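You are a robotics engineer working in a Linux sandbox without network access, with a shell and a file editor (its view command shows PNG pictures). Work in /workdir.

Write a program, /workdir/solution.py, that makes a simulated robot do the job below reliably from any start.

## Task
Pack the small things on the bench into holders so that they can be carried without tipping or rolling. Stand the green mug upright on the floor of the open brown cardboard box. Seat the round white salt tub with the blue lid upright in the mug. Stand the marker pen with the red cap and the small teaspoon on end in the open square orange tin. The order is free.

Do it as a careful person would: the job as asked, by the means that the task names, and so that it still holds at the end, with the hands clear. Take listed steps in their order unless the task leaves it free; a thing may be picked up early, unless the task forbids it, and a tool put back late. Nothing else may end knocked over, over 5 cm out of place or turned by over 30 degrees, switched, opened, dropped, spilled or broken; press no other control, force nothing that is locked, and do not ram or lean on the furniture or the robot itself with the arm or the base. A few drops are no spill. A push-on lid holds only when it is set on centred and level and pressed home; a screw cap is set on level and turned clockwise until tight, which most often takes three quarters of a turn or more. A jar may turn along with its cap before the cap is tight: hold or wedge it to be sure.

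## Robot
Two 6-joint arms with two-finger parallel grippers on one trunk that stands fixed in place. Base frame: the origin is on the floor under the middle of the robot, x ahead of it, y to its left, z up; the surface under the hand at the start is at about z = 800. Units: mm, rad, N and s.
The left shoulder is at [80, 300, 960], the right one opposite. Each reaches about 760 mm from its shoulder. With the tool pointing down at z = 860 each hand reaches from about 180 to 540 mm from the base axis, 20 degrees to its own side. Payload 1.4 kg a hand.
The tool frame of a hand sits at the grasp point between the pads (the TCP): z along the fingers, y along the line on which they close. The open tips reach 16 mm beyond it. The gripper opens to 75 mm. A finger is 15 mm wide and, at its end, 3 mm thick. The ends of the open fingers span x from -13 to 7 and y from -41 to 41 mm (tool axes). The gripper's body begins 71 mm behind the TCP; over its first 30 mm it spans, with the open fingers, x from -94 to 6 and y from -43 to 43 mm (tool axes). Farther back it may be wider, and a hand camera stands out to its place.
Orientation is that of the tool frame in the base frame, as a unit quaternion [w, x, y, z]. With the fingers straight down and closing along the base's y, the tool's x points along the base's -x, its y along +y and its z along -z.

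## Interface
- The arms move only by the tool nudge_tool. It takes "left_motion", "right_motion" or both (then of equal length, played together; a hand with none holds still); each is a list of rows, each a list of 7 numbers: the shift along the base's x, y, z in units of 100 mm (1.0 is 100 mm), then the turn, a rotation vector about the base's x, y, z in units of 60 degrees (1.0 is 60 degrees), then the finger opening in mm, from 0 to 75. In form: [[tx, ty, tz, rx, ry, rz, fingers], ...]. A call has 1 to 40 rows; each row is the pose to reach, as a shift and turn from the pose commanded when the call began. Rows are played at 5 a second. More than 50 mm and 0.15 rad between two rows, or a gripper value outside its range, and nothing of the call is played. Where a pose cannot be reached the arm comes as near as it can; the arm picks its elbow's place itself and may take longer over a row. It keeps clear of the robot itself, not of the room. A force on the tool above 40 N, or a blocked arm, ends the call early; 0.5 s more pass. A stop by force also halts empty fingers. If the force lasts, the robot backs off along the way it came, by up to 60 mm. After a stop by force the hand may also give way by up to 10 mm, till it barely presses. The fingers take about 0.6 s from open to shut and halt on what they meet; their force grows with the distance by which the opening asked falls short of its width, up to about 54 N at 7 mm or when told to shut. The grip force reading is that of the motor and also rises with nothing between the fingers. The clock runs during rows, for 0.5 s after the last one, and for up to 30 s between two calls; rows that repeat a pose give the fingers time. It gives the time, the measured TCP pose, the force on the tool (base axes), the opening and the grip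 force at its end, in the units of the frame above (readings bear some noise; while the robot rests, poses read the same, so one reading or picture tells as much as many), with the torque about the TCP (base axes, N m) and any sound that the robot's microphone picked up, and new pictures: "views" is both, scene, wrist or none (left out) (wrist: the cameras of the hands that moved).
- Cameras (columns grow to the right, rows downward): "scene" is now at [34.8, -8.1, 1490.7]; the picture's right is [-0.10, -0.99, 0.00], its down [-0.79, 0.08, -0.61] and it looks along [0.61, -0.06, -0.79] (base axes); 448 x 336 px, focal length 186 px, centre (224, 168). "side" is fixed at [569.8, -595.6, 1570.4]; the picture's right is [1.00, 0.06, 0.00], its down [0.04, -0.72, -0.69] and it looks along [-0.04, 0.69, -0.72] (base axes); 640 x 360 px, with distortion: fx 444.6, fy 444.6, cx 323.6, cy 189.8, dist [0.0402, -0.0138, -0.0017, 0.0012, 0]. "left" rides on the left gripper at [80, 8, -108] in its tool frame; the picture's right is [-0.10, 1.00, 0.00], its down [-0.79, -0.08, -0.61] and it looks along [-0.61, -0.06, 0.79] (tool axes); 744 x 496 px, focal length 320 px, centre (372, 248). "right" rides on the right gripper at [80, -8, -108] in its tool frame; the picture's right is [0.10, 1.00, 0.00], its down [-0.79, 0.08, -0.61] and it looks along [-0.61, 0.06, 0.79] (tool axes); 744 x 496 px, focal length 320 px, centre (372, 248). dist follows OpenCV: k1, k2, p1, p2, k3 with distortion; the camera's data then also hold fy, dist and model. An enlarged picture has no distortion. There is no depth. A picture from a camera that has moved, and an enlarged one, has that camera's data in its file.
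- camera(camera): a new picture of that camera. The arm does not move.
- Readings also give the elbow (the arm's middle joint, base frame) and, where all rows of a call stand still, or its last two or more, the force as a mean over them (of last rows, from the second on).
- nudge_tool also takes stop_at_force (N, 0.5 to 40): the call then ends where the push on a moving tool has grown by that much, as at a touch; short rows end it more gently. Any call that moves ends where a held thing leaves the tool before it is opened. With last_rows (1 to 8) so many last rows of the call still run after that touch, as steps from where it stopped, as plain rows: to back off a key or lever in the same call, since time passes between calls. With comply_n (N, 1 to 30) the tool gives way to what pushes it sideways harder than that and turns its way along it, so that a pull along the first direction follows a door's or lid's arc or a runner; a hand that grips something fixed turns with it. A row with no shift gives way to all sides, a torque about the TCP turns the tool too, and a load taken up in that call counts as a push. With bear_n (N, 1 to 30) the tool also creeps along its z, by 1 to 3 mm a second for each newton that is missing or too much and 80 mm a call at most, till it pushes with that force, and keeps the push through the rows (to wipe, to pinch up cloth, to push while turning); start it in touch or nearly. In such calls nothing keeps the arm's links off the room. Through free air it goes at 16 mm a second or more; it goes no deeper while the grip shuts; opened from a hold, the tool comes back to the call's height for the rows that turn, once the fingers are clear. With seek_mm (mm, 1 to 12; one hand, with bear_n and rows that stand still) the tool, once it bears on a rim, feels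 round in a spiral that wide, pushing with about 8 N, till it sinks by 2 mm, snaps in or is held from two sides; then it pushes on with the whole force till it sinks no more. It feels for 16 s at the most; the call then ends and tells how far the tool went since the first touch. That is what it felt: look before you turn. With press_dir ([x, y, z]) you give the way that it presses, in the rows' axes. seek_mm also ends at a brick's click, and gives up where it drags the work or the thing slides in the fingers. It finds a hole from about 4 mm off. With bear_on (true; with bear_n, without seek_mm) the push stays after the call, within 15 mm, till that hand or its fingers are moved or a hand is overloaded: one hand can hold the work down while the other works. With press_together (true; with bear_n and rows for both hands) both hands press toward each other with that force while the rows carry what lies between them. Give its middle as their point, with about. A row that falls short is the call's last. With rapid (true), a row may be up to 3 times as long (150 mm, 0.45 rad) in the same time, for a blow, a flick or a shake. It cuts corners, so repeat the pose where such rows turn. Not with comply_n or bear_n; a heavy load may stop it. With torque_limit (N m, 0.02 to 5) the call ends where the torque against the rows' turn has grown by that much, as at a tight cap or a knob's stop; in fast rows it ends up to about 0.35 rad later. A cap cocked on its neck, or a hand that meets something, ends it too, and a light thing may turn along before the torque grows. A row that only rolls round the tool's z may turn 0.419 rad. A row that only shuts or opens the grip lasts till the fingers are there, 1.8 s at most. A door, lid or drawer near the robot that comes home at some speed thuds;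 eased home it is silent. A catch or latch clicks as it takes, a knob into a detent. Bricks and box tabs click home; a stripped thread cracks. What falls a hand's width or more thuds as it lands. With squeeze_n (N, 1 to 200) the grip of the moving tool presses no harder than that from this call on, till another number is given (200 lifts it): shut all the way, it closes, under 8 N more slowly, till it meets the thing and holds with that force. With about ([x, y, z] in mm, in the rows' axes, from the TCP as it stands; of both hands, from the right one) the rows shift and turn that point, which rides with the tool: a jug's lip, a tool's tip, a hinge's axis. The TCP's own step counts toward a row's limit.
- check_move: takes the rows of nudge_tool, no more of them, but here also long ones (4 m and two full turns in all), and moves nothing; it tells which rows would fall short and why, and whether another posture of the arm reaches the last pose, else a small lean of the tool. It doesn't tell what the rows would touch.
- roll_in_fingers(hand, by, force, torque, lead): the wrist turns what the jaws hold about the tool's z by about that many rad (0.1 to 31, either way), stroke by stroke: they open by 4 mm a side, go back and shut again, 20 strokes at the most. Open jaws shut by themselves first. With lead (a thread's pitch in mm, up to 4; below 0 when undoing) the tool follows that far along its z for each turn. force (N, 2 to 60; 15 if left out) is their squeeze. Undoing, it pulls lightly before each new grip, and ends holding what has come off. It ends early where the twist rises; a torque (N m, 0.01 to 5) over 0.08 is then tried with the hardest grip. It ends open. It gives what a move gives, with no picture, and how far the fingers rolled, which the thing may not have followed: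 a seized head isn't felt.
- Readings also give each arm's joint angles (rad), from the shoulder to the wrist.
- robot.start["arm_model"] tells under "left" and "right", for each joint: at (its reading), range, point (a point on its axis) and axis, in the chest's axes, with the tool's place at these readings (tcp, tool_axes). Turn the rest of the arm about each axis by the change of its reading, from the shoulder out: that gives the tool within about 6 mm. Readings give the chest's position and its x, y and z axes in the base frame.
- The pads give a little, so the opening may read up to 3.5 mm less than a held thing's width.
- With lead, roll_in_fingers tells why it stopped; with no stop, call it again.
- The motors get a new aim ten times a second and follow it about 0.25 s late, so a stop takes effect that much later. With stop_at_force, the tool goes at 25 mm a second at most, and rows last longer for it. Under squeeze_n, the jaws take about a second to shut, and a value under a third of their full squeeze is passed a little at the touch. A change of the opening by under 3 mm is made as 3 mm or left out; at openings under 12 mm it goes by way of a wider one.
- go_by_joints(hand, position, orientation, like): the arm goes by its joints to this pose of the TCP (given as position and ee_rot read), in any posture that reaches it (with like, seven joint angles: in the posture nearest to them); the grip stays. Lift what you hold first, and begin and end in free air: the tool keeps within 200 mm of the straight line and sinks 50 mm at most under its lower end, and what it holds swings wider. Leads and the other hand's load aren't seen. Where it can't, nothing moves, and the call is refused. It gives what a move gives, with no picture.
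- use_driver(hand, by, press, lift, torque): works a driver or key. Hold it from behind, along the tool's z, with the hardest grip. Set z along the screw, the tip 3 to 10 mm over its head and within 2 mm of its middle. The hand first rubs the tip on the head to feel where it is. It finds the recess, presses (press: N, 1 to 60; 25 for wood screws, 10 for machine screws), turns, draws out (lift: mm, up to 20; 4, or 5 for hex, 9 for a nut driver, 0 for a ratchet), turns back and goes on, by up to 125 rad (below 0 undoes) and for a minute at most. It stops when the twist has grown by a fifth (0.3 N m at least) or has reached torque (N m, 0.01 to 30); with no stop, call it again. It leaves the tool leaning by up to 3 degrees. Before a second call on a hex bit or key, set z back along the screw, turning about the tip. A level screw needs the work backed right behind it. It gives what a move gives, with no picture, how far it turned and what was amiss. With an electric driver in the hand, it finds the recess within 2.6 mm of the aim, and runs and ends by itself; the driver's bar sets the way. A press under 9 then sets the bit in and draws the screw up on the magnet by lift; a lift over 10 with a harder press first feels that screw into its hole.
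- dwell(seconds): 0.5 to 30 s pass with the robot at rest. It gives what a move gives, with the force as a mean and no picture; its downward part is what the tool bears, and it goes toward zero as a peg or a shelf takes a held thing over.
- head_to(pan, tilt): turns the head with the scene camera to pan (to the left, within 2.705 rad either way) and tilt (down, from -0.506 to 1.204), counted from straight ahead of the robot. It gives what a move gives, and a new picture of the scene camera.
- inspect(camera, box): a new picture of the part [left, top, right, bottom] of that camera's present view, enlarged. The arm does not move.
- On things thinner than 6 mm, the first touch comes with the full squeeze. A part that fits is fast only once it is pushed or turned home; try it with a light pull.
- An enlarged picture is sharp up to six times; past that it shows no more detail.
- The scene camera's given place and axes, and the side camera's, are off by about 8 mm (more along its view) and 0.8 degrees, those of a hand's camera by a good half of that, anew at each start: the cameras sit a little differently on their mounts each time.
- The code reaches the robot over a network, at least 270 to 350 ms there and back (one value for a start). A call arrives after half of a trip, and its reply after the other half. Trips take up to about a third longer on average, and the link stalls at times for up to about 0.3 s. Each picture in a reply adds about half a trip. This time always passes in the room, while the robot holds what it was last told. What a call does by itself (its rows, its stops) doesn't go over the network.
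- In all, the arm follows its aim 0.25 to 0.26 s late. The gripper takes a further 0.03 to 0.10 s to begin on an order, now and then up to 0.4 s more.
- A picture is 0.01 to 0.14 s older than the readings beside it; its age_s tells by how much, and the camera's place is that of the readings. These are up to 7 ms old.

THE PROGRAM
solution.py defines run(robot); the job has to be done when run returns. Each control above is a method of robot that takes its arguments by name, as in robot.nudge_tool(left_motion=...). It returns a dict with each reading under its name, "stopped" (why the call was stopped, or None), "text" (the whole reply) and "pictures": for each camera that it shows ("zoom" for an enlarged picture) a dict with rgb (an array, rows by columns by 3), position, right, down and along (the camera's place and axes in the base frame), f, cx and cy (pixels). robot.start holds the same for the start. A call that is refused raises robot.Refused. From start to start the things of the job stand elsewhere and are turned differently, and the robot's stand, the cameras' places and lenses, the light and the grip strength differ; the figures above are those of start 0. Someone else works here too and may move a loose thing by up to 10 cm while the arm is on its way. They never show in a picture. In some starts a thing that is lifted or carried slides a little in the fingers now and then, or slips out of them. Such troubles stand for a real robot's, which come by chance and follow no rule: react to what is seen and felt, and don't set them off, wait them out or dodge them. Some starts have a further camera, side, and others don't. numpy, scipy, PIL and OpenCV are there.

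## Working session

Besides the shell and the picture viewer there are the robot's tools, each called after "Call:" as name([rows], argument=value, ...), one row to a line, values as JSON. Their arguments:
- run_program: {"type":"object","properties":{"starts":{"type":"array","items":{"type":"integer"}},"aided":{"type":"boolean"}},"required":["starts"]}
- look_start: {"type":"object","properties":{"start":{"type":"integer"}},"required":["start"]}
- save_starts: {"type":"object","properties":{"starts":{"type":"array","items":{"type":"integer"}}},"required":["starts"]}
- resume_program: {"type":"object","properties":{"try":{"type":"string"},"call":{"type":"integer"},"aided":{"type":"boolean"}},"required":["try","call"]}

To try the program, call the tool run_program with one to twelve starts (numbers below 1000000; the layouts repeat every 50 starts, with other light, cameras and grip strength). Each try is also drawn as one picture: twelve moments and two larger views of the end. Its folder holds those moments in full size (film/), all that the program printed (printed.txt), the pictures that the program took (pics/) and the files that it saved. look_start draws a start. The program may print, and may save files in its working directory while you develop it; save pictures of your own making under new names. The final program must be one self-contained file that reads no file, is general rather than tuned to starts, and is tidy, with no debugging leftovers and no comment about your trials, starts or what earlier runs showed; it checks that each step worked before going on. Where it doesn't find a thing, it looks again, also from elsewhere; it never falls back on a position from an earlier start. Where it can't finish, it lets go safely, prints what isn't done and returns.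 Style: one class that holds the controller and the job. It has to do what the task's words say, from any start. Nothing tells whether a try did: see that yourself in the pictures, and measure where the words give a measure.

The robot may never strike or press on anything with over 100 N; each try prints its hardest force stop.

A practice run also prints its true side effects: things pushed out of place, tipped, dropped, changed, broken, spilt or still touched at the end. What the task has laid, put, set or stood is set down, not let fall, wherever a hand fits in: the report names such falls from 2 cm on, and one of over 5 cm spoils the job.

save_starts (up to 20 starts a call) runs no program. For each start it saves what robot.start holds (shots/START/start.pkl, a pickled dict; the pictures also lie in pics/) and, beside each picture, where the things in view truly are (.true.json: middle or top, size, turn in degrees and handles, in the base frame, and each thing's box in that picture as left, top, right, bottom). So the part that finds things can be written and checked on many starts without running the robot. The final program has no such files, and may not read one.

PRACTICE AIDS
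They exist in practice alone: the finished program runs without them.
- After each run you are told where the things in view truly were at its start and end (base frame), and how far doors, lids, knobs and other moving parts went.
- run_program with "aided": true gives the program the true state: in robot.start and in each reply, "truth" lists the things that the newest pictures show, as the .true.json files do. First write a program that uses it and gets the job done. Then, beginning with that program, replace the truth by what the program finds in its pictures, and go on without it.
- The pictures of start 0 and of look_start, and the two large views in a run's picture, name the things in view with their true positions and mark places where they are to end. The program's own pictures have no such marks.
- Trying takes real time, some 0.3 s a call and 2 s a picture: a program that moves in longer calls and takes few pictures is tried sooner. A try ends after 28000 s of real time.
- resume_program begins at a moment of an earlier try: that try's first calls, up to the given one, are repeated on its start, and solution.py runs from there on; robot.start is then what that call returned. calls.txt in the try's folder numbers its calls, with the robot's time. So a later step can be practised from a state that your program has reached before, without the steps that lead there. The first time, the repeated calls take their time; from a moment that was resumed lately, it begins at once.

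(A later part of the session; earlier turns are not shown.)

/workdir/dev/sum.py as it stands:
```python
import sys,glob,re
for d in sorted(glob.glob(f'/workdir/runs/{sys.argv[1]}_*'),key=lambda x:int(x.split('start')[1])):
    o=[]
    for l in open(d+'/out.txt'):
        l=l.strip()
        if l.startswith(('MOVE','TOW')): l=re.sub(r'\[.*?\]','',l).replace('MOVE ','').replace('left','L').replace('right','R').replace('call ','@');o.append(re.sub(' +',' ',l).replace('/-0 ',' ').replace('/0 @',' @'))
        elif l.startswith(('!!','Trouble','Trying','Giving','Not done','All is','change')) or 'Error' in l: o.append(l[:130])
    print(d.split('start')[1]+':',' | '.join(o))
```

```bash
cd /workdir; python3 dev/sum.py 012
```

```text
0: mug L 12.8 -46/66 @68 | !! 78 None ['left hand out of reach, approached as far as the arm can: row 1 (row 1: the arm is stretched; short by 5.0 mm and 0.0 | !! 84 None ['left hand out of reach, approached as far as the arm can: row 3 (row 3: the arm is stretched; short by 10.0 mm and 0. | !! 86 None ['left hand out of reach, approached as far as the arm can: row 1 (row 1: the arm is stretched; short by 9.0 mm and 0.0 | !! 87 None ['left hand out of reach, approached as far as the arm can: row 1 (row 1: the arm is stretched; short by 6.0 mm and 0.0 | !! 88 None ['left hand out of reach, approached as far as the arm can: row 1 (row 1: the arm is stretched; short by 6.0 mm and 0.0 | !! 89 None ['left hand out of reach, approached as far as the arm can: row 1 (row 1: the arm is stretched; short by 7.0 mm and 0.0 | !! 94 stopped in row 1 (left hand): the arm was blocked; the commanded pose is now the measured one [] | Trying again: the left arm was stopped (stopped in row 1 (left hand): the arm was blocked; the commanded pose is now the measured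  | !! 108 stopped in row 1 (left hand): the arm was blocked; the commanded pose is now the measured one [] | Trying again: the left arm was stopped (stopped in row 1 (left hand): the arm was blocked; the commanded pose is now the measured  | !! 111 None ['left hand out of reach, approached as far as the arm can: row 2 (row 2: joint 3 at its end (1 is at the shoulder); s | !! 112 None ['left hand out of reach, approached as far as the arm can: row 1 (row 1: joint 3 at its end (1 is at the shoulder); s | !! 113 None ['left hand out of reach, approached as far as the arm can: row 1 (row 1: joint 3 at its end (1 is at the shoulder); s | !! 114 None ['left hand out of reach, approached as far as the arm can: row 1 (row 1: joint 3 at its end (1 is at the shoulder); s | !! 115 None ['left hand out of reach, approached as far as the arm can: row 1 (row 1: joint 3 at its end (1 is at the shoulder); s | !! 116 None ['left hand out of reach, approached as far as the arm can: row 1 (row 1: joint 3 at its end (1 is at the shoulder); s | !! 120 None ['left hand out of reach, approached as far as the arm can: row 1 (row 1: joint 3 at its end (1 is at the shoulder); s | !! 121 None ['left hand out of reach, approached as far as the arm can: row 1 (row 1: joint 3 at its end (1 is at the shoulder); s | !! 122 None ['left hand out of reach, approached as far as the arm can: row 1 (row 1: joint 3 at its end (1 is at the shoulder); s | !! 123 None ['left hand out of reach, approached as far as the arm can: row 1 (row 1: joint 3 at its end (1 is at the shoulder); s | !! 124 None ['left hand out of reach, approached as far as the arm can: row 1 (row 1: joint 3 at its end (1 is at the shoulder); s | !! 128 None ['left hand out of reach, approached as far as the arm can: row 1 (row 1: joint 3 at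 its end (1 is at the shoulder); s | !! 129 None ['left hand out of reach, approached as far as the arm can: row 1 (row 1: joint 3 at its end (1 is at the shoulder); s | !! 130 None ['left hand out of reach, approached as far as the arm can: row 1 (row 1: joint 3 at its end (1 is at the shoulder); s | !! 131 None ['left hand out of reach, approached as far as the arm can: row 1 (row 1: joint 3 at its end (1 is at the shoulder); s | !! 132 None ['left hand out of reach, approached as far as the arm can: row 1 (row 1: joint 3 at its end (1 is at the shoulder); s | !! 136 None ['left hand out of reach, approached as far as the arm can: row 1 (row 1: joint 3 at its end (1 is at the shoulder); s | !! 137 None ['left hand out of reach, approached as far as the arm can: row 1 (row 1: joint 3 at its end (1 is at the shoulder); s | !! 138 None ['left hand out of reach, approached as far as the arm can: row 1 (row 1: joint 3 at its end (1 is at the shoulder); s | !! 139 None ['left hand out of reach, approached as far as the arm can: row 1 (row 1: joint 3 at its end (1 is at the shoulder); s | !! 140 None ['left hand out of reach, approached as far as the arm can: row 1 (row 1: joint 3 at its end (1 is at the shoulder); s | !! 141 None ['left hand out of reach, approached as far as the arm can: row 1 (row 1: joint 3 at its end (1 is at the shoulder); s | Trouble: the mug is caught on its way down. | !! 143 None ['left hand out of reach, approached as far as the arm can: row 4 (row 4: joint 3 at its end (1 is at the shoulder); s | !! 144 None ['left hand out of reach, approached as far as the arm can: row 1 (row 1: joint 3 at its end (1 is at the shoulder); s | !! 145 None ['left hand out of reach, approached as far as the arm can: row 1 (row 1: joint 3 at its end (1 is at the shoulder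); s | !! 146 None ['left hand out of reach, approached as far as the arm can: row 1 (row 1: joint 3 at its end (1 is at the shoulder); s | !! 147 None ['left hand out of reach, approached as far as the arm can: row 1 (row 1: joint 3 at its end (1 is at the shoulder); s | !! 148 None ['left hand out of reach, approached as far as the arm can: row 1 (row 1: joint 3 at its end (1 is at the shoulder); s | !! 152 None ['left hand out of reach, approached as far as the arm can: row 1 (row 1: joint 3 at its end (1 is at the shoulder); s | !! 153 None ['left hand out of reach, approached as far as the arm can: row 1 (row 1: joint 3 at its end (1 is at the shoulder); s | !! 154 None ['left hand out of reach, approached as far as the arm can: row 1 (row 1: joint 3 at its end (1 is at the shoulder); s | !! 155 None ['left hand out of reach, approached as far as the arm can: row 1 (row 1: joint 3 at its end (1 is at the shoulder); s | !! 156 None ['left hand out of reach, approached as far as the arm can: row 1 (row 1: joint 3 at its end (1 is at the shoulder); s | !! 160 None ['left hand out of reach, approached as far as the arm can: row 1 (row 1: joint 3 at its end (1 is at the shoulder); s | !! 161 None ['left hand out of reach, approached as far as the arm can: row 1 (row 1: joint 3 at its end (1 is at the shoulder); s | !! 162 None ['left hand out of reach, approached as far as the arm can: row 1 (row 1: joint 3 at its end (1 is at the shoulder); s | !! 163 None ['left hand out of reach, approached as far as the arm can: row 1 (row 1: joint 3 at its end (1 is at the shoulder); s | !! 164 None ['left hand out of reach, approached as far as the arm can: row 1 (row 1: joint 3 at its end (1 is at the shoulder); s | !! 168 None ['left hand out of reach, approached as far as the arm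 can: row 1 (row 1: joint 3 at its end (1 is at the shoulder); s | !! 169 None ['left hand out of reach, approached as far as the arm can: row 1 (row 1: joint 3 at its end (1 is at the shoulder); s | !! 170 None ['left hand out of reach, approached as far as the arm can: row 1 (row 1: joint 3 at its end (1 is at the shoulder); s | !! 171 None ['left hand out of reach, approached as far as the arm can: row 1 (row 1: joint 3 at its end (1 is at the shoulder); s | !! 172 None ['left hand out of reach, approached as far as the arm can: row 2 (row 2: joint 3 at its end (1 is at the shoulder); s | !! 173 None ['left hand out of reach, approached as far as the arm can: row 2 (row 2: joint 3 at its end (1 is at the shoulder); s | !! 174 None ['left hand out of reach, approached as far as the arm can: row 2 (row 2: joint 3 at its end (1 is at the shoulder); s | !! 175 None ['left hand out of reach, approached as far as the arm can: row 1 (row 1: joint 3 at its end (1 is at the shoulder); s | !! 176 None ['left hand out of reach, approached as far as the arm can: row 1 (row 1: joint 3 at its end (1 is at the shoulder); s | !! 177 None ['left hand out of reach, approached as far as the arm can: row 1 (row 1: joint 3 at its end (1 is at the shoulder); s | !! 178 None ['left hand out of reach, approached as far as the arm can: row 1 (row 1: joint 3 at its end (1 is at the shoulder); s | !! 181 None ['left hand out of reach, approached as far as the arm can: row 7 (row 7: the arm is stretched; short by 5.0 mm and 0. | tub L 4.8 0/70 @210 | pen L 6.9 -69/7 @256 | Trying again: the pen cannot be set down as it is held. | Trying again: the pen cannot be set down as it is held. | Trouble: the pen cannot be set down as it is held. | pen L 6.6 16/7 @306 | Trouble: the pen is not where it was.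 | pen L 6.6 34/7 @345 | Trying again: the pen cannot be set down as it is held. | Trying again: the pen cannot be set down as it is held. | Trouble: the pen cannot be set down as it is held. | spoon R 9.4 relay 12/42 @400 | spoon R 3.0 -31/0 @477 | change [1190.6  274.6] | pen L 17.4 relay -15/-7 @532 | pen L 11.8 75/-21 @572 | !! 616 None ["left hand out of reach, approached as far as the arm can: row 1 (row 1: the arm can't take that pose from this postu | All is packed.
1: mug L 0.9 -46/50 @58 | tub L 4.5 -12/70 @121 | pen L 7.3 42/7 @171 | Trouble: the pen is nowhere to be seen. | Trouble: the pen is nowhere to be seen. | spoon R 3.3 -63/0 @326 | Trouble: the spoon is not where it was. | spoon R 7.4 -57/-21 @351 | Trying again: the right arm has no clear way. | Trying again: the right arm has no clear way. | Trouble: the right arm has no clear way. | spoon R 4.0 -63/0 @415 | change [2125.3  654.6] | Trouble: the pen is nowhere to be seen. | Trouble: the pen is nowhere to be seen. | Trouble: the pen is nowhere to be seen. | Trouble: the pen is nowhere to be seen. | Trouble: the pen is nowhere to be seen. | Not done: the pen is not in the tin.
2: TOW L -24/62 @56 | mug L 6.4 -14/66 @90 | tub L 4.7 -9/70 @147 | pen R 13.8 42/28 @198 | Trouble: the pen is nowhere to be seen. | Trouble: the pen is nowhere to be seen. | spoon R 7.6 13/0 @349 | !! 364 stopped in row 7 (right hand): the held thing left the tool; the commanded pose is now the measured one [] | Trouble: the right arm was stopped (stopped in row 7 (right hand): the held thing left the tool; the commanded pose is now the mea | spoon R 8.1 21/7 @388 | Trouble: the spoon is not where it was. | spoon R 8.2 30/7 @415 | change [2384.9  886.2] | Trouble: the pen is nowhere to be seen. | Trouble: the pen is nowhere to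 be seen. | Trouble: the pen is nowhere to be seen. | Trouble: the pen is nowhere to be seen. | Trouble: the pen is nowhere to be seen. | Not done: the pen is not in the tin.
3: TOW L -17/69 @58 | mug L 5.7 -12/58 @96 | tub L 5.0 -7/62 @153 | pen R 9.4 139/7 @204 | Trying again: the pen cannot be set down as it is held. | Trying again: the pen cannot be set down as it is held. | Trouble: the pen cannot be set down as it is held. | pen R 8.1 -45/7 @259 | Trying again: the pen cannot be set down as it is held. | Trying again: the pen cannot be set down as it is held. | Trouble: the pen cannot be set down as it is held. | pen R 8.1 -45/7 @311 | Trying again: the pen cannot be set down as it is held. | Trying again: the pen cannot be set down as it is held. | Trouble: the pen cannot be set down as it is held. | spoon R 8.1 -36/7 @366 | change [780.8 511.5] | pen R 18.2 31/7 @423 | Trouble: the pen is nowhere to be seen. | Trouble: the pen is nowhere to be seen. | Trouble: the pen is nowhere to be seen. | Trouble: the pen is nowhere to be seen. | Not done: the pen is not in the tin.
4: mug R 12.3 relay 33/66 @56 | !! 74 stopped in row 1 (right hand): the held thing left the tool; the commanded pose is now the measured one [] | Trouble: the right arm was stopped (stopped in row 1 (right hand): the held thing left the tool; the commanded pose is now the mea | mug R 14.5 relay 36/66 @98 | mug L 0.4 -66/40 @140 | tub L 4.3 -20/70 @196 | pen L 8.1 -115/7 @250 | Trouble: the pen is not where it was. | pen L 8.4 65/7 @286 | spoon R 14.1 -94/-14 @337 | change [  0.  434.1] | All is packed.
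31: TOW R 31/69 @56 | !! 69 None ['right hand out of reach, approached as far as the arm can: row 4 (row 4: the arm is stretched; short by 5.0 mm and 0. | !! 70 None ['right hand out of reach, approached as far as the arm can: row 1 (row 1: the arm is stretched; short by 6.0 mm and 0. | !! 71 None ['right hand out of reach, approached as far as the arm can: row 1 (row 1: the arm is stretched; short by 5.0 mm and 0. | !! 72 None ['right hand out of reach, approached as far as the arm can: row 1 (row 1: the arm is stretched; short by 6.0 mm and 0. | !! 74 None ['right hand out of reach, approached as far as the arm can: row 1 (row 1: the arm is stretched; short by 10.0 mm and 0 | Trouble: the fingers missed the mug. | TOW R 28/69 @87 | !! 91 None ['right hand out of reach, approached as far as the arm can: row 4 (row 4: the arm is stretched; short by 4.0 mm and 0. | !! 92 None ['right hand out of reach, approached as far as the arm can: row 1 (row 1: the arm is stretched; short by 9.0 mm and 0. | !! 93 None ['right hand out of reach, approached as far as the arm can: row 1 (row 1: the arm is stretched; short by 10.0 mm and 0 | !! 94 None ['right hand out of reach, approached as far as the arm can: row 1 (row 1: the arm is stretched; short by 9.0 mm and 0. | !! 95 None ['right hand out of reach, approached as far as the arm can: row 1 (row 1: the arm is stretched; short by 9.0 mm and 0. | !! 96 None ['right hand out of reach, approached as far as the arm can: row 1 (row 1: the arm is stretched; short by 11.0 mm and 0 | !! 98 None ['right hand out of reach, approached as far as the arm can: row 2 (row 2: the arm is stretched; short by 5.0 mm and 0. | !! 99 None ['right hand out of reach, approached as far as the arm can: row 1 (row 1: the arm is stretched; short by 11.0 mm and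 0 | !! 100 None ['right hand out of reach, approached as far as the arm can: row 1 (row 1: the arm is stretched; short by 11.0 mm and  | !! 101 None ['right hand out of reach, approached as far as the arm can: row 1 (row 1: the arm is stretched; short by 9.0 mm and 0 | !! 102 None ['right hand out of reach, approached as far as the arm can: row 1 (row 1: the arm is stretched; short by 9.0 mm and 0 | !! 103 None ['right hand out of reach, approached as far as the arm can: row 1 (row 1: the arm is stretched; short by 11.0 mm and  | Trouble: the fingers missed the mug. | TOW R 31/69 @116 | !! 125 None ['right hand out of reach, approached as far as the arm can: row 5 (row 5: the arm is stretched; short by 8.0 mm and 0 | !! 126 None ['right hand out of reach, approached as far as the arm can: row 1 (row 1: the arm is stretched; short by 9.0 mm and 0 | !! 127 None ['right hand out of reach, approached as far as the arm can: row 1 (row 1: the arm is stretched; short by 10.0 mm and  | !! 128 None ['right hand out of reach, approached as far as the arm can: row 1 (row 1: the arm is stretched; short by 9.0 mm and 0 | !! 129 None ['right hand out of reach, approached as far as the arm can: row 1 (row 1: the arm is stretched; short by 10.0 mm and  | !! 130 None ['right hand out of reach, approached as far as the arm can: row 1 (row 1: the arm is stretched; short by 9.0 mm and 0 | !! 132 None ['right hand out of reach, approached as far as the arm can: row 2 (row 2: the arm is stretched; short by 6.0 mm and 0 | !! 133 None ['right hand out of reach, approached as far as the arm can: row 1 (row 1: the arm is stretched; short by 10.0 mm and  | !! 134 None ['right hand out of reach, approached as far as the arm can: row 1 (row 1: the arm is stretched; short by 10.0 mm and  | !! 135 None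 ['right hand out of reach, approached as far as the arm can: row 1 (row 1: the arm is stretched; short by 10.0 mm and  | !! 136 None ['right hand out of reach, approached as far as the arm can: row 1 (row 1: the arm is stretched; short by 10.0 mm and  | !! 137 None ['right hand out of reach, approached as far as the arm can: row 1 (row 1: the arm is stretched; short by 10.0 mm and  | Trouble: the fingers missed the mug. | pen L 12.8 relay -52/21 @150 | Trouble: the pen is not where it was. | pen L 13.5 relay -53/21 @189 | pen L 6.8 -0/7 @232 | Trying again: the pen cannot be set down as it is held. | Trying again: the pen cannot be set down as it is held. | Trouble: the pen cannot be set down as it is held. | spoon L 10.7 -179/-14 @283 | change [1488.3  637. ] | TOW R 31/69 @344 | !! 353 None ['right hand out of reach, approached as far as the arm can: row 5 (row 5: the arm is stretched; short by 8.0 mm and 0 | !! 354 None ['right hand out of reach, approached as far as the arm can: row 1 (row 1: the arm is stretched; short by 9.0 mm and 0 | !! 355 None ['right hand out of reach, approached as far as the arm can: row 1 (row 1: the arm is stretched; short by 8.0 mm and 0 | !! 356 None ['right hand out of reach, approached as far as the arm can: row 1 (row 1: the arm is stretched; short by 8.0 mm and 0 | !! 357 None ['right hand out of reach, approached as far as the arm can: row 1 (row 1: the arm is stretched; short by 10.0 mm and  | !! 358 None ['right hand out of reach, approached as far as the arm can: row 1 (row 1: the arm is stretched; short by 10.0 mm and  | Trouble: the mug is not where it was. | TOW R 31/69 @370 | !! 379 None ['right hand out of reach, approached as far as the arm can: row 5 (row 5: the arm is stretched; short by 5.0 mm and 0 | !! 380 None ['right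 hand out of reach, approached as far as the arm can: row 1 (row 1: the arm is stretched; short by 5.0 mm and 0 | !! 382 None ['right hand out of reach, approached as far as the arm can: row 1 (row 1: the arm is stretched; short by 10.0 mm and  | !! 383 None ['right hand out of reach, approached as far as the arm can: row 1 (row 1: the arm is stretched; short by 7.0 mm and 0 | !! 384 None ['right hand out of reach, approached as far as the arm can: row 1 (row 1: the arm is stretched; short by 7.0 mm and 0 | !! 386 None ['right hand out of reach, approached as far as the arm can: row 2 (row 2: the arm is stretched; short by 3.0 mm and 0 | !! 387 None ['right hand out of reach, approached as far as the arm can: row 1 (row 1: the arm is stretched; short by 10.0 mm and  | !! 388 None ['right hand out of reach, approached as far as the arm can: row 1 (row 1: the arm is stretched; short by 9.0 mm and 0 | !! 389 None ['right hand out of reach, approached as far as the arm can: row 1 (row 1: the arm is stretched; short by 9.0 mm and 0 | !! 390 None ['right hand out of reach, approached as far as the arm can: row 1 (row 1: the arm is stretched; short by 9.0 mm and 0 | !! 391 None ['right hand out of reach, approached as far as the arm can: row 1 (row 1: the arm is stretched; short by 10.0 mm and  | Trouble: the fingers missed the mug. | TOW R 28/69 @403 | !! 409 None ['right hand out of reach, approached as far as the arm can: row 3 (row 3: the arm is stretched; short by 3.0 mm and 0 | !! 410 None ['right hand out of reach, approached as far as the arm can: row 1 (row 1: the arm is stretched; short by 9.0 mm and 0 | !! 411 None ['right hand out of reach, approached as far as the arm can: row 1 (row 1: the arm is stretched; short by 8.0 mm and 0 | !! 412 None ['right hand out of reach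, approached as far as the arm can: row 1 (row 1: the arm is stretched; short by 9.0 mm and 0 | !! 413 None ['right hand out of reach, approached as far as the arm can: row 1 (row 1: the arm is stretched; short by 10.0 mm and  | !! 414 None ['right hand out of reach, approached as far as the arm can: row 1 (row 1: the arm is stretched; short by 8.0 mm and 0 | Trouble: the mug is not where it was. | pen L 15.6 15/0 @426 | TOW R 30/69 @480 | !! 485 None ['right hand out of reach, approached as far as the arm can: row 4 (row 4: the arm is stretched; short by 3.0 mm and 0 | !! 487 None ['right hand out of reach, approached as far as the arm can: row 1 (row 1: the arm is stretched; short by 6.0 mm and 0 | !! 488 None ['right hand out of reach, approached as far as the arm can: row 1 (row 1: the arm is stretched; short by 3.0 mm and 0 | !! 490 None ['right hand out of reach, approached as far as the arm can: row 1 (row 1: the arm is stretched; short by 5.0 mm and 0 | !! 492 None ['right hand out of reach, approached as far as the arm can: row 2 (row 2: the arm is stretched; short by 8.0 mm and 0 | !! 493 None ['right hand out of reach, approached as far as the arm can: row 1 (row 1: the arm is stretched; short by 9.0 mm and 0 | !! 494 None ['right hand out of reach, approached as far as the arm can: row 1 (row 1: the arm is stretched; short by 10.0 mm and  | !! 495 None ['right hand out of reach, approached as far as the arm can: row 1 (row 1: the arm is stretched; short by 9.0 mm and 0 | !! 496 None ['right hand out of reach, approached as far as the arm can: row 1 (row 1: the arm is stretched; short by 9.0 mm and 0 | !! 497 None ['right hand out of reach, approached as far as the arm can: row 1 (row 1: the arm is stretched; short by 9.0 mm and 0 | Trouble: the fingers missed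 the mug. | TOW R 11/76 @509 | !! 523 None ['right hand out of reach, approached as far as the arm can: row 3 (row 3: the arm is stretched; short by 10.0 mm and  | !! 524 None ['right hand out of reach, approached as far as the arm can: row 1 (row 1: the arm is stretched; short by 9.0 mm and 0 | !! 525 None ['right hand out of reach, approached as far as the arm can: row 1 (row 1: the arm is stretched; short by 10.0 mm and  | !! 526 None ['right hand out of reach, approached as far as the arm can: row 1 (row 1: the arm is stretched; short by 9.0 mm and 0 | !! 527 None ['right hand out of reach, approached as far as the arm can: row 1 (row 1: the arm is stretched; short by 9.0 mm and 0 | !! 528 None ['right hand out of reach, approached as far as the arm can: row 1 (row 1: the arm is stretched; short by 9.0 mm and 0 | Trouble: the fingers missed the mug. | Not done: the mug is not in the box; the tub is not in the mug.
```

```bash
cd /workdir/dev && cat sum.py && cat show.sh && cat ed.py && cat build.sh && wc -l src/*.py wrap.py && ls ../runs | tail -20
```

```text
import sys,glob,re
for d in sorted(glob.glob(f'/workdir/runs/{sys.argv[1]}_*'),key=lambda x:int(x.split('start')[1])):
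    o=[]
    for l in open(d+'/out.txt'):
        l=l.strip()
        if l.startswith(('MOVE','TOW')): l=re.sub(r'\[.*?\]','',l).replace('MOVE ','').replace('left','L').replace('right','R').replace('call ','@');o.append(re.sub(' +',' ',l).replace('/-0 ',' ').replace('/0 @',' @'))
        elif l.startswith(('!!','Trouble','Trying','Giving','Not done','All is','change')) or 'Error' in l: o.append(l[:130])
    print(d.split('start')[1]+':',' | '.join(o))
#!/bin/sh
cat /workdir/runs/$1/out.txt | grep -v '^ *[~F]' | sed 's/array//g; s/np.float[0-9]*//g; s/[()]//g; s/  */ /g; s/\[ /[/g' | cut -c1-170
import glob
def rep(old,new,count=1):
    hits=[p for p in glob.glob('/workdir/dev/src/*.py') if old in open(p).read()]
    assert len(hits)==1,(old[:60],hits)
    s=open(hits[0]).read();assert count==0 or s.count(old)==count,(old[:60],s.count(old))
    open(hits[0],'w').write(s.replace(old,new))
def between(a,b,new):
    hits=[p for p in glob.glob('/workdir/dev/src/*.py') if a in open(p).read()]
    assert len(hits)==1,(a,hits)
    s=open(hits[0]).read();i=s.index(a);j=s.index(b,i+1) if b else len(s)
    open(hits[0],'w').write(s[:i]+new+s[j:])
#!/bin/sh
cd /workdir/dev; cat src/*.py $1 wrap.py > ../solution.py
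  219 src/10_geometry.py
  142 src/20_views.py
  135 src/30_shapes.py
  163 src/40_finding.py
   94 src/50_choices.py
  296 src/60_base.py
   87 src/65_look.py
   92 src/70_plan.py
  214 src/80_job.py
   40 wrap.py
 1482 total
007_start1
007_start10
007_start12
007_start14
007_start2
007_start21
007_start3
007_start33
007_start6
007_start7
008_start6
009_start6
010_start6
011_start6
012_start0
012_start1
012_start2
012_start3
012_start31
012_start4
```

```bash
cd /workdir/dev && cat src/10_geometry.py src/60_base.py
```

```text
"""Pack a mug, a salt tub, a marker pen and a teaspoon into their holders.

The head camera maps the wood grain of the bench.  Each hand picture is matched to that map,
which tells where the hand truly is and trains a model of the arm's reading errors.  Things
are found by fitting their shapes to colour maps.  Every grasp and path is checked for reach
and clearance before it is played, and every step is checked by sight afterwards.

Units are mm and rad.  A pose is a 4 x 4 matrix; most helpers take stacks of them.
"""
from functools import partial
from itertools import islice
from types import SimpleNamespace as Bunch

import cv2
import numpy as np
from scipy.linalg import block_diag
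from scipy.spatial.transform import Rotation

DEG = np.pi / 180
AHEAD, LEFT, UP = np.eye(3)
BENCH = 800.0
TRUNK = 100.0
SIDE = {"left": 1, "right": -1}
WIDE_OPEN = 75.0


# ---------------------------------------------------------------------------------- geometry

def norm(vectors):
    return np.linalg.norm(vectors, axis=-1)


def unit(vectors):
    return vectors / (norm(vectors)[..., None] + 1e-9)


def dot(a, b):
    return np.sum(a * b, axis=-1)


def wrap(angle):
    return (angle + np.pi) % (2 * np.pi) - np.pi


def along(axis, lengths):
    return np.multiply.outer(lengths, axis)


def heading(angle):
    return along(AHEAD, np.cos(angle)) + along(LEFT, np.sin(angle))


def bearing(vectors):
    return np.arctan2(vectors[..., 1], vectors[..., 0])


def grid(*axes):
    """All combinations of the given values, one to a row."""
    return np.stack(np.meshgrid(*axes, indexing="ij"), -1).reshape(-1, len(axes)).astype(float)


def frame(position=(0, 0, 0), rotation=np.eye(3)):
    position = np.asarray(position, float)
    pose = np.zeros(np.broadcast_shapes(position.shape[:-1], rotation.shape[:-2]) + (4, 4))
    pose[..., :3, :3], pose[..., :3, 3], pose[..., 3, 3] = rotation, position, 1
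    return pose


def spin(vectors):
    """Rotation matrices of rotation vectors."""
    vectors = np.asarray(vectors, float)
    return Rotation.from_rotvec(vectors.reshape(-1, 3)).as_matrix().reshape(vectors.shape + (3,))


def turn(axis, angle):
    return frame(rotation=spin(along(axis, angle)))


def place_of(pose):
    return pose[..., :3, 3]


def axis_of(pose, index):
    return pose[..., :3, index]


def inverse(pose):
    back = np.swapaxes(pose[..., :3, :3], -1, -2)
    return frame(-dot(back, place_of(pose)[..., None, :]), back)


def apply(pose, points):
    """Points (..., n, 3) of the pose's frame in the frame that the pose is given in."""
    return points @ np.swapaxes(pose[..., :3, :3], -1, -2) + place_of(pose)[..., None, :]


def shifted(pose, shift):
    return frame(shift) @ pose


def nudged(pose, step):
    """The pose shifted by step[:3] and turned about its own origin by step[3:]."""
    return frame(place_of(pose) + step[..., :3], spin(step[..., 3:]) @ pose[..., :3, :3])


def step_to(goal, start):
    """The step that nudges start to goal."""
    rotation = goal[..., :3, :3] @ np.swapaxes(start[..., :3, :3], -1, -2)
    vectors = Rotation.from_matrix(rotation.reshape(-1, 3, 3)).as_rotvec()
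    return np.concatenate([place_of(goal) - place_of(start),
                           vectors.reshape(rotation.shape[:-1])], -1)


def tool_pose(position, yaw, lean, bank=0.0):
    """A tool whose fingers lean from straight down toward the heading yaw."""
    return frame(position) @ turn(UP, yaw) @ turn(AHEAD, bank) @ turn(LEFT, np.pi - lean)


def line(start, goal):
    return nudged(start, along(step_to(goal, start), np.linspace(0, 1, 12)))


def backed_off(tool, distance):
    """The tool drawn back from a grasp, halfway between straight up and along its fingers."""
    return shifted(tool, distance * unit(UP - axis_of(tool, 2)))


# -------------------------------------------------------------------------------------- arms

UPPER_ARM, FOREARM, WRIST_LINK = 264.0, 252.2, 74.0
FOREARM_BEND = np.arctan2(60, 245)
WRIST = np.array([[-44.0, 0.0, -166.3]])
STIFFNESS = np.array([80e3, 80e3, 80e3, 10e3, 10e3, 10e3])


def arm_base(hand):
    return np.array([60.0, 300.0 * SIDE[hand], 960.0])


def solve_arm(hand, tool):
    """The six joints for tool poses; slack is roughly the room left to a limit, in mm."""
    base, wrist = arm_base(hand), apply(tool, WRIST)[..., 0, :]
    fingers = axis_of(tool, 2)
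    swing = bearing(wrist - base)
    out, across = heading(swing), heading(swing + np.pi / 2)
    pitch = wrap(np.arctan2(-fingers[..., 2], dot(fingers, out)) - 1) + 1
    link = out * np.cos(pitch)[..., None] - along(UP, np.sin(pitch))
    shoulder, knuckle = base + 20 * out, wrist - WRIST_LINK * link
    span = norm(knuckle - shoulder)

    def corner(a, b, opposite):
        return np.arccos(np.clip((a * a + b * b - opposite ** 2) / (2 * a * b), -1, 1))

    lift = (np.arctan2(dot(knuckle - shoulder, out), (knuckle - shoulder)[..., 2])
            - corner(UPPER_ARM, span, FOREARM))
    fold = np.pi + FOREARM_BEND - corner(UPPER_ARM, FOREARM, span)
    nod = pitch - lift - fold + np.pi / 2
    wag = np.arcsin(np.clip(dot(fingers, across), -1, 1))
    roll = np.arctan2(dot(axis_of(tool, 0), across), dot(axis_of(tool, 1), across))
    elbow = shoulder + UPPER_ARM * (out * np.sin(lift)[..., None] + along(UP, np.cos(lift)))
    room = np.min([1.5 - abs(swing), 1.3 + lift, 2.95 - fold, 1.536 - abs(nod),
                   1.35 - abs(wag), 2.04 - abs(roll)], axis=0)
    return Bunch(
        angles=np.stack([swing, lift, fold, nod, wag, roll], -1),
        points=np.stack([base + 0 * out, shoulder, elbow, knuckle, wrist, wrist], -2),
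        axes=np.stack([UP + 0 * out, across, across, across, np.cross(link, across), fingers], -2),
        slack=np.minimum(UPPER_ARM + FOREARM - span, 150 * room))


def pose_of_joints(hand, angles):
    swing, lift, fold, nod, wag, roll = np.moveaxis(angles, -1, 0)
    return (frame(arm_base(hand)) @ turn(UP, swing) @ frame(20 * AHEAD)
            @ turn(LEFT, lift) @ frame(UPPER_ARM * UP)
            @ turn(LEFT, fold - FOREARM_BEND) @ frame(FOREARM * UP)
            @ turn(LEFT, nod + FOREARM_BEND) @ frame(WRIST_LINK * UP)
            @ turn(AHEAD, -wag) @ turn(UP, roll) @ frame(-WRIST[0]))


def bracing(hand, tool, weight, centre):
    """The step to add to a command so that the soft joints hold a weight at this tool pose."""
    arm = solve_arm(hand, tool)
    turns = dot(np.cross(apply(tool, centre) - arm.points, weight * UP), arm.axes) / STIFFNESS
    return step_to(pose_of_joints(hand, arm.angles + turns), pose_of_joints(hand, arm.angles))


def error_terms(hand, tool, load):
    """How each likely fault of an arm would move the tool: (..., 6, faults), and its joints."""
    arm, tip = solve_arm(hand, tool), place_of(tool)[..., None, :]

    def turning(axes, points):
        return np.concatenate([np.cross(axes, tip - points), axes], -1)

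    def sliding(axes):
        return np.concatenate([axes, 0 * axes], -1)

    def torque(weight, point):
        return dot(np.cross(point - arm.points, -weight * UP), arm.axes) / 1000

    gravity = (torque(10, arm.points[..., 2:3, :]) * [1, 1, 0, 0, 0, 0]
               + torque(10, arm.points[..., 3:4, :]) * [1, 1, 1, 0, 0, 0]
               + torque(8, apply(tool, WRIST * [1, 1, 0.66])) + torque(load, tip))
    joints, own = turning(arm.axes, arm.points), np.swapaxes(tool[..., :3, :3], -1, -2)
    fixed = np.broadcast_to(np.eye(3), own.shape)
    terms = [joints * DEG * (gravity * [0, 0.15, 0.2, 0.8, 0.5, 0])[..., None],
             joints * DEG * np.array([1, 1, 1.5, 4, 3, 2])[:, None],
             sliding(own) * 5, turning(own, tip) * 0.5 * DEG,
             sliding(fixed) * 15, turning(fixed, arm_base(hand)) * DEG]
    return np.swapaxes(np.concatenate(terms, -2), -1, -2), arm.angles


def likeness(angles, others):
    """How much of the error that no listed fault explains two postures share."""
    distance = norm(angles[..., None, :] - others) ** 2
    return np.exp(-distance / 0.7) + 0.2 * np.exp(-distance / 0.04)


UNEXPLAINED = np.array([1.3, 1.3, 1.3, 0.2 * DEG, 0.2 * DEG, 0.2 * DEG]) ** 2


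# ----------------------------------------------------------------------------------- the job

WORK_AREA = grid([215, 900], [-580, 520], [BENCH, BENCH + 90])
FOCAL_LENGTHS = {"scene": (1050, 1050), "left": (560, 1300), "right": (560, 1300)}
OTHER = {"left": "right", "right": "left"}
LOOK_BACK = 65.0
MOST_TRIES = 8
MOST = np.repeat([8.0, 0.05], 3)


class Packer:
    """Controls the robot and does the packing.  A step that goes wrong raises RuntimeError."""

    def __init__(self, robot):
        self.robot, self.state = robot, robot.start
        pictures = robot.start["pictures"]
        self.cameras = {name: make_view(name, pictures[name]) for name in FOCAL_LENGTHS}
        self.hands = {hand: Bunch(opening=WIDE_OPEN, load=0.0, held=None, grip=None, sightings=[],
                                  mount=inverse(self.reading(hand)) @ self.cameras[hand].pose,
                                  mount_error=np.zeros(3), model=None) for hand in SIDE}
        self.overview = self.bench_map = None
        self.poses, self.spoon_stowed = {}, False
        self.random = np.random.default_rng(0)

    # ---- readings

    def call(self, control, **arguments):
        reply = getattr(self.robot, control)(**arguments)
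        if "left_position" in reply:
            self.state = reply
        return reply

    def reading(self, hand):
        w, x, y, z = self.state[hand + "_ee_rot"]
        return frame(self.state[hand + "_position"], Rotation.from_quat([x, y, z, w]).as_matrix())

    def error(self, hand, readings):
        """The learnt step from tool poses as read to where they truly are."""
        model = self.hands[hand].model
        if model is None:
            return np.zeros(readings.shape[:-2] + (6,))
        terms, angles = error_terms(hand, readings, self.hands[hand].load)
        return terms @ model.faults + likeness(angles, model.angles) @ model.rest

    def as_true(self, hand, readings):
        return nudged(readings, self.error(hand, readings))

    def as_read(self, hand, poses, rounds=4):
        readings = poses
        for _ in range(rounds):
            readings = nudged(poses, -self.error(hand, readings))
        return readings

    def tool(self, hand):
        return self.as_true(hand, self.reading(hand))

    def others(self, name):
        return {other: pose for other, pose in self.poses.items() if other != name}

    # ---- moves

    def nudge(self, hand, steps, **options):
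        rows = np.asarray(steps) / np.repeat([100, np.pi / 3], 3)
        rows = [row + [float(self.hands[hand].opening)] for row in rows.tolist()]
        stopped = self.call("nudge_tool", **{hand + "_motion": rows}, **options)["stopped"]
        if stopped:
            raise RuntimeError(f"the {hand} arm was stopped ({stopped})")

    def set_fingers(self, hand, opening, **options):
        self.hands[hand].opening = opening
        self.nudge(hand, np.zeros((5, 6)), **options)

    def brace(self, hand, readings):
        state = self.hands[hand]
        if not state.held:
            return np.zeros(6)
        centre = apply(inverse(state.grip), bulk_of(state.held).mean(0, keepdims=True))
        return bracing(hand, readings, state.load, centre)

    def follow(self, hand, path, pace):
        """Run along a dense path of true poses at about pace mm a row, easing in and out."""
        path = self.as_read(hand, path)
        path = nudged(path, self.brace(hand, path))
        steps = step_to(path[1:], path[:-1])
        rows = np.maximum(norm(steps[:, :3]), 300 * norm(steps[:, 3:])) / pace
        rows = np.append(0, np.cumsum(rows + 1e-6))
        count = int(np.ceil(rows[-1])) + 2
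        speeds = np.minimum(np.minimum(np.arange(count), np.arange(count)[::-1]) + 1, 3)
        at = np.interp(np.cumsum(speeds) / speeds.sum() * rows[-1], rows, np.arange(len(rows)))
        index = np.minimum(at.astype(int), len(steps) - 1)
        poses = np.concatenate([path[:1], nudged(path[index], steps[index] * (at - index)[:, None])])
        for first in range(0, count, 22):
            self.nudge(hand, step_to(poses[first + 1:first + 23], poses[first]))

    def shortfall(self, hand, goal):
        return step_to(self.as_read(hand, goal), self.reading(hand))

    def settle(self, hand, goal, tolerance=1.5):
        """Make up for what the soft joints leave undone."""
        for _ in range(5):
            step = self.shortfall(hand, goal)
            size = max(norm(step[:3]), 80 * norm(step[3:]))
            if size < tolerance:
                break
            self.nudge(hand, [step * min(0.85, 10 / size)])

    def slide(self, hand, goal, pace=14):
        self.follow(hand, line(self.tool(hand), goal), pace)

    def travel(self, hand, goal):
        """Go to a pose by evenly turning joints, with the arm raised as far as the way needs."""
        state = self.hands[hand]
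        ends = solve_arm(hand, np.array([self.reading(hand), self.as_read(hand, goal)])).angles
        routes = []
        for raised in grid(*[[0, 0.08, 0.18, 0.3, 0.5]] * 2):
            stops = np.insert(ends, 1, ends - along(np.eye(6)[1], raised), axis=0)
            angles = np.concatenate([np.linspace(*stops[i:i + 2], n) for i, n in enumerate((8, 50, 8))])
            path = self.as_true(hand, pose_of_joints(hand, angles))
            room = clearance(hand, path, state.opening, self.poses)
            if state.held:
                load = apply(path @ inverse(state.grip), bulk_of(state.held))
                gaps = np.minimum(distance_to_things(self.poses, load), load[..., 2] - BENCH)
                room = np.minimum(room, gaps.min(1))
            moved = norm(np.diff(angles, axis=0))
            if room.min() > min(room[0], room[-1], 12) - 4:
                routes.append((moved @ (1 + (np.maximum(35 - room[1:], 0) / 8) ** 2), path))
        if not routes:
            raise RuntimeError(f"the {hand} arm has no clear way")
        self.follow(hand, min(routes, key=lambda route: route[0])[1], 26 if state.held else 38)

    def park(self, hand):
        """Wait at the side, with the hand camera looking over the bench."""
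        side = SIDE[hand]
        goal = tool_pose([295, 370 * side, 1060], -42 * DEG * side, 55 * DEG)
        if norm(place_of(goal - self.tool(hand))) > 30:
            self.travel(hand, goal)

    # ---- pictures

    def place(self, view):
        """Give a picture its true pose, and mask the robot in it."""
        view.wood = self.cameras[view.camera].wood
        tools = dict(view.tools)
        if view.camera in SIDE:
            state = self.hands[view.camera]
            tools[view.camera] = self.as_true(view.camera, view.reading)
            view.pose = tools[view.camera] @ shifted(state.mount, state.mount_error)
        else:
            view.pose = self.cameras["scene"].pose
        for hand, tool in tools.items():
            for body in (PALM, *fingers_at(self.state[hand + "_width"])):
                hide(view, apply(tool, body), 5)
            if hand != view.camera:
                for ends, radius in zip(limbs_of(hand, tool), LIMB_RADII):
                    hide(view, np.concatenate(ends[:, None] + BALL * (radius + 6)), 3)
        return view

    def snap(self, camera, **zoom):
        reply = self.call("inspect" if zoom else "camera", camera=camera, **zoom)
        view = make_view(camera, reply["pictures"]["zoom" if zoom else camera])
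        view.tools = {hand: self.tool(hand) for hand in SIDE}
        if camera in SIDE:
            view.reading = view.pose @ inverse(self.hands[camera].mount)
        return view

    def close_view(self, camera, points):
        """An enlarged picture, stitched from as many tiles as it takes to show the points."""
        wide = self.cameras[camera]
        if camera in SIDE:
            wide.pose = self.tool(camera) @ self.hands[camera].mount
        whole = np.array(wide.seen.shape[::-1])
        pixels = np.clip(project(wide, points), 0, whole - 1)
        filling = 0.7 * wide.f * np.min(whole / (np.ptp(pixels, axis=0) + 1))
        scale = min(np.clip(filling, *FOCAL_LENGTHS[camera]) / wide.f, 6.0)
        tile = whole / scale
        counts = 1 + np.maximum(np.ceil((np.ptp(pixels, axis=0) / tile - 0.9) / 0.96), 0)
        size = tile * (1 + 0.96 * (counts - 1))
        corner = (pixels.min(0) + pixels.max(0) - size) / 2
        centre, canvas = (wide.centre - corner) * scale, tuple((size * scale).astype(int))
        total = 0
        for index in grid(np.arange(counts[0]), np.arange(counts[1])):
            low = np.clip(corner + 0.5 + 0.96 * tile * index, 0, whole - tile)
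            view = self.snap(camera, box=np.append(low, low + tile).tolist())
            ratio = wide.f * scale / view.f
            warp = np.column_stack([np.eye(2) * ratio, centre - ratio * view.centre])
            total = total + cv2.warpAffine(np.dstack([view.rgb, view.seen]), warp, canvas)
        view.rgb = total[..., :3] / np.maximum(total[..., 3:], 1e-3)
        view.seen, view.f, view.centre = np.float32(total[..., 3] > 0.5), wide.f * scale, centre
        view.doubt = 3.0 if camera in SIDE else 0.7
        return self.place(view)

    # ---- calibration

    def anchor(self, view, reach=16):
        """Fix a hand picture's pose by the wood grain and learn from it, where that works."""
        match = register(view, self.bench_map, reach)
        if match is None:
            return False
        state = self.hands[view.camera]
        pixels, points = (part[::len(part) // 100 + 1] for part in match)
        terms, angles = error_terms(view.camera, view.reading, state.load)
        state.sightings.append(Bunch(
            f=view.f, centre=view.centre, reading=view.reading, pixels=pixels, terms=terms,
            lines=apply(inverse(self.overview.pose), points), angles=angles,
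            mount=shifted(state.mount, state.mount_error), error=self.error(view.camera, view.reading)))
        self.adjust([view.camera], np.zeros(6))
        self.place(view)
        return True

    def adjust(self, hands, head_spread):
        """Find the poses of the hands and the head camera that best explain all grain matches."""
        def covariance(group):
            terms = np.concatenate([one.terms for one in group])
            angles = np.array([one.angles for one in group])
            shared = likeness(angles, angles) + 0.06 * np.eye(len(angles))
            return terms @ terms.T + np.kron(shared, np.diag(UNEXPLAINED))

        def misfit(one, step):
            points = meet_level(nudged(self.overview.pose, head_step + step[:6]), one.lines)
            eye = nudged(one.reading, one.error + step[6:]) @ one.mount
            return (project(one, points, eye) - one.pixels).ravel() / 0.6

        groups = [self.hands[hand].sightings for hand in hands]
        sightings, head_step = sum(groups, []), np.zeros(6)
        priors = [np.linalg.inv(covariance(group)) for group in groups]
        prior = block_diag(np.diag((head_spread + 1e-6) ** -2), *priors)
        for _ in range(4):
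            normal = prior.copy()
            pull = -prior @ np.concatenate([head_step] + [one.error for one in sightings])
            for number, one in enumerate(sightings, 1):
                value, slopes = slopes_of(partial(misfit, one), np.tile(np.repeat([1e-2, 1e-5], 3), 2))
                index = np.r_[:6, 6 * number:6 * number + 6]
                normal[np.ix_(index, index)] += slopes.T @ slopes
                pull[index] -= slopes.T @ value
            steps = np.linalg.solve(normal, pull).reshape(-1, 6)
            head_step = head_step + steps[0]
            for one, step in zip(sightings, steps[1:]):
                one.error = one.error + step
        self.cameras["scene"].pose = self.overview.pose = nudged(self.overview.pose, head_step)
        for hand, group, weight in zip(hands, groups, priors):
            weights = weight @ np.concatenate([one.error for one in group])
            self.hands[hand].model = Bunch(
                faults=np.concatenate([one.terms for one in group]).T @ weights,
                angles=np.array([one.angles for one in group]),
                rest=weights.reshape(-1, 6) * UNEXPLAINED)

    def find_mount_error(self, hand, views):
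        """How far the camera sits from its nominal place, judged by where the fingertips show."""
        mount, view = self.hands[hand].mount, views[0]
        grey = np.percentile([one.rgb.mean(-1) for one in views], 75, axis=0).astype(np.float32)
        tips = [find_fingertip(grey, guess) for guess in project(view, FINGERTIPS, mount)]
        lines = unit(sight_lines(view, tips) @ mount[:3, :3].T)
        across = np.eye(3) - lines[:, :, None] * lines[:, None, :]
        eye = np.linalg.solve(across.sum(0), np.einsum("nij,nj->i", across, FINGERTIPS))
        return eye - place_of(mount)

    def calibrate_hand(self, hand):
        side, state, views = SIDE[hand], self.hands[hand], []
        for x, y, z, yaw, lean in ((400, 240, 180, -10, 5), (420, 170, 185, 30, 25),
                                   (630, 150, 215, -10, 55), (530, 70, 185, -25, 34),
                                   (340, 0, 185, -95, 15), (300, 300, 215, -45, 22)):
            self.travel(hand, tool_pose([x, side * y, BENCH + z], side * yaw * DEG, lean * DEG))
            views.append(self.snap(hand))
        self.park(hand)
        state.mount_error = self.find_mount_error(hand, views)
        self.cameras[hand].wood = wood_shade(views)
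        for _ in range(2):
            views = [view for view in views
                     if not self.anchor(self.place(view), 40 if state.model else 75)]
        print(hand, 'mount', state.mount_error, 'unmatched', [place_of(v.reading) for v in views])  #DBG
        if len(state.sightings) < 2:
            raise RuntimeError(f"the {hand} camera does not recognise the bench")
        print('park anchor',  #DBG
        self.anchor(self.close_view(hand, grid([400, 620], [0, 200 * side], [BENCH])), 40)
        )  #DBG

    def calibrate(self):
        for hand in SIDE:
            self.slide(hand, shifted(self.tool(hand), 95 * UP), 30)
            self.park(hand)
        head = make_view("scene", self.call("head_to", pan=0.0, tilt=0.95)["pictures"]["scene"])
        head.wood, self.cameras["scene"] = wood_shade([head]), head
        self.overview = self.close_view("scene", WORK_AREA)
        self.locate(("box", "tub", "mug"), [self.overview])
        heights = [fit([self.overview], name, pose, self.others(name), spread=(30, 30, 30, 0, 0, 0.5),
                       reach=12).pose[2, 3] - pose[2, 3] for name, pose in self.poses.items()]
        print('heights', np.array(heights))  #DBG
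        if heights:
            head.pose = self.overview.pose = shifted(head.pose, -np.median(heights) * UP)
        self.poses, self.bench_map = {}, grain(self.overview, map_points())[0]
        for hand in SIDE:
            self.calibrate_hand(hand)
        self.adjust(list(SIDE), np.array([7, 7, 2 if heights else 9] + [0.6 * DEG] * 3))
        self.bench_map = grain(self.overview, map_points())[0]
        self.locate(THINGS, [self.overview])
```

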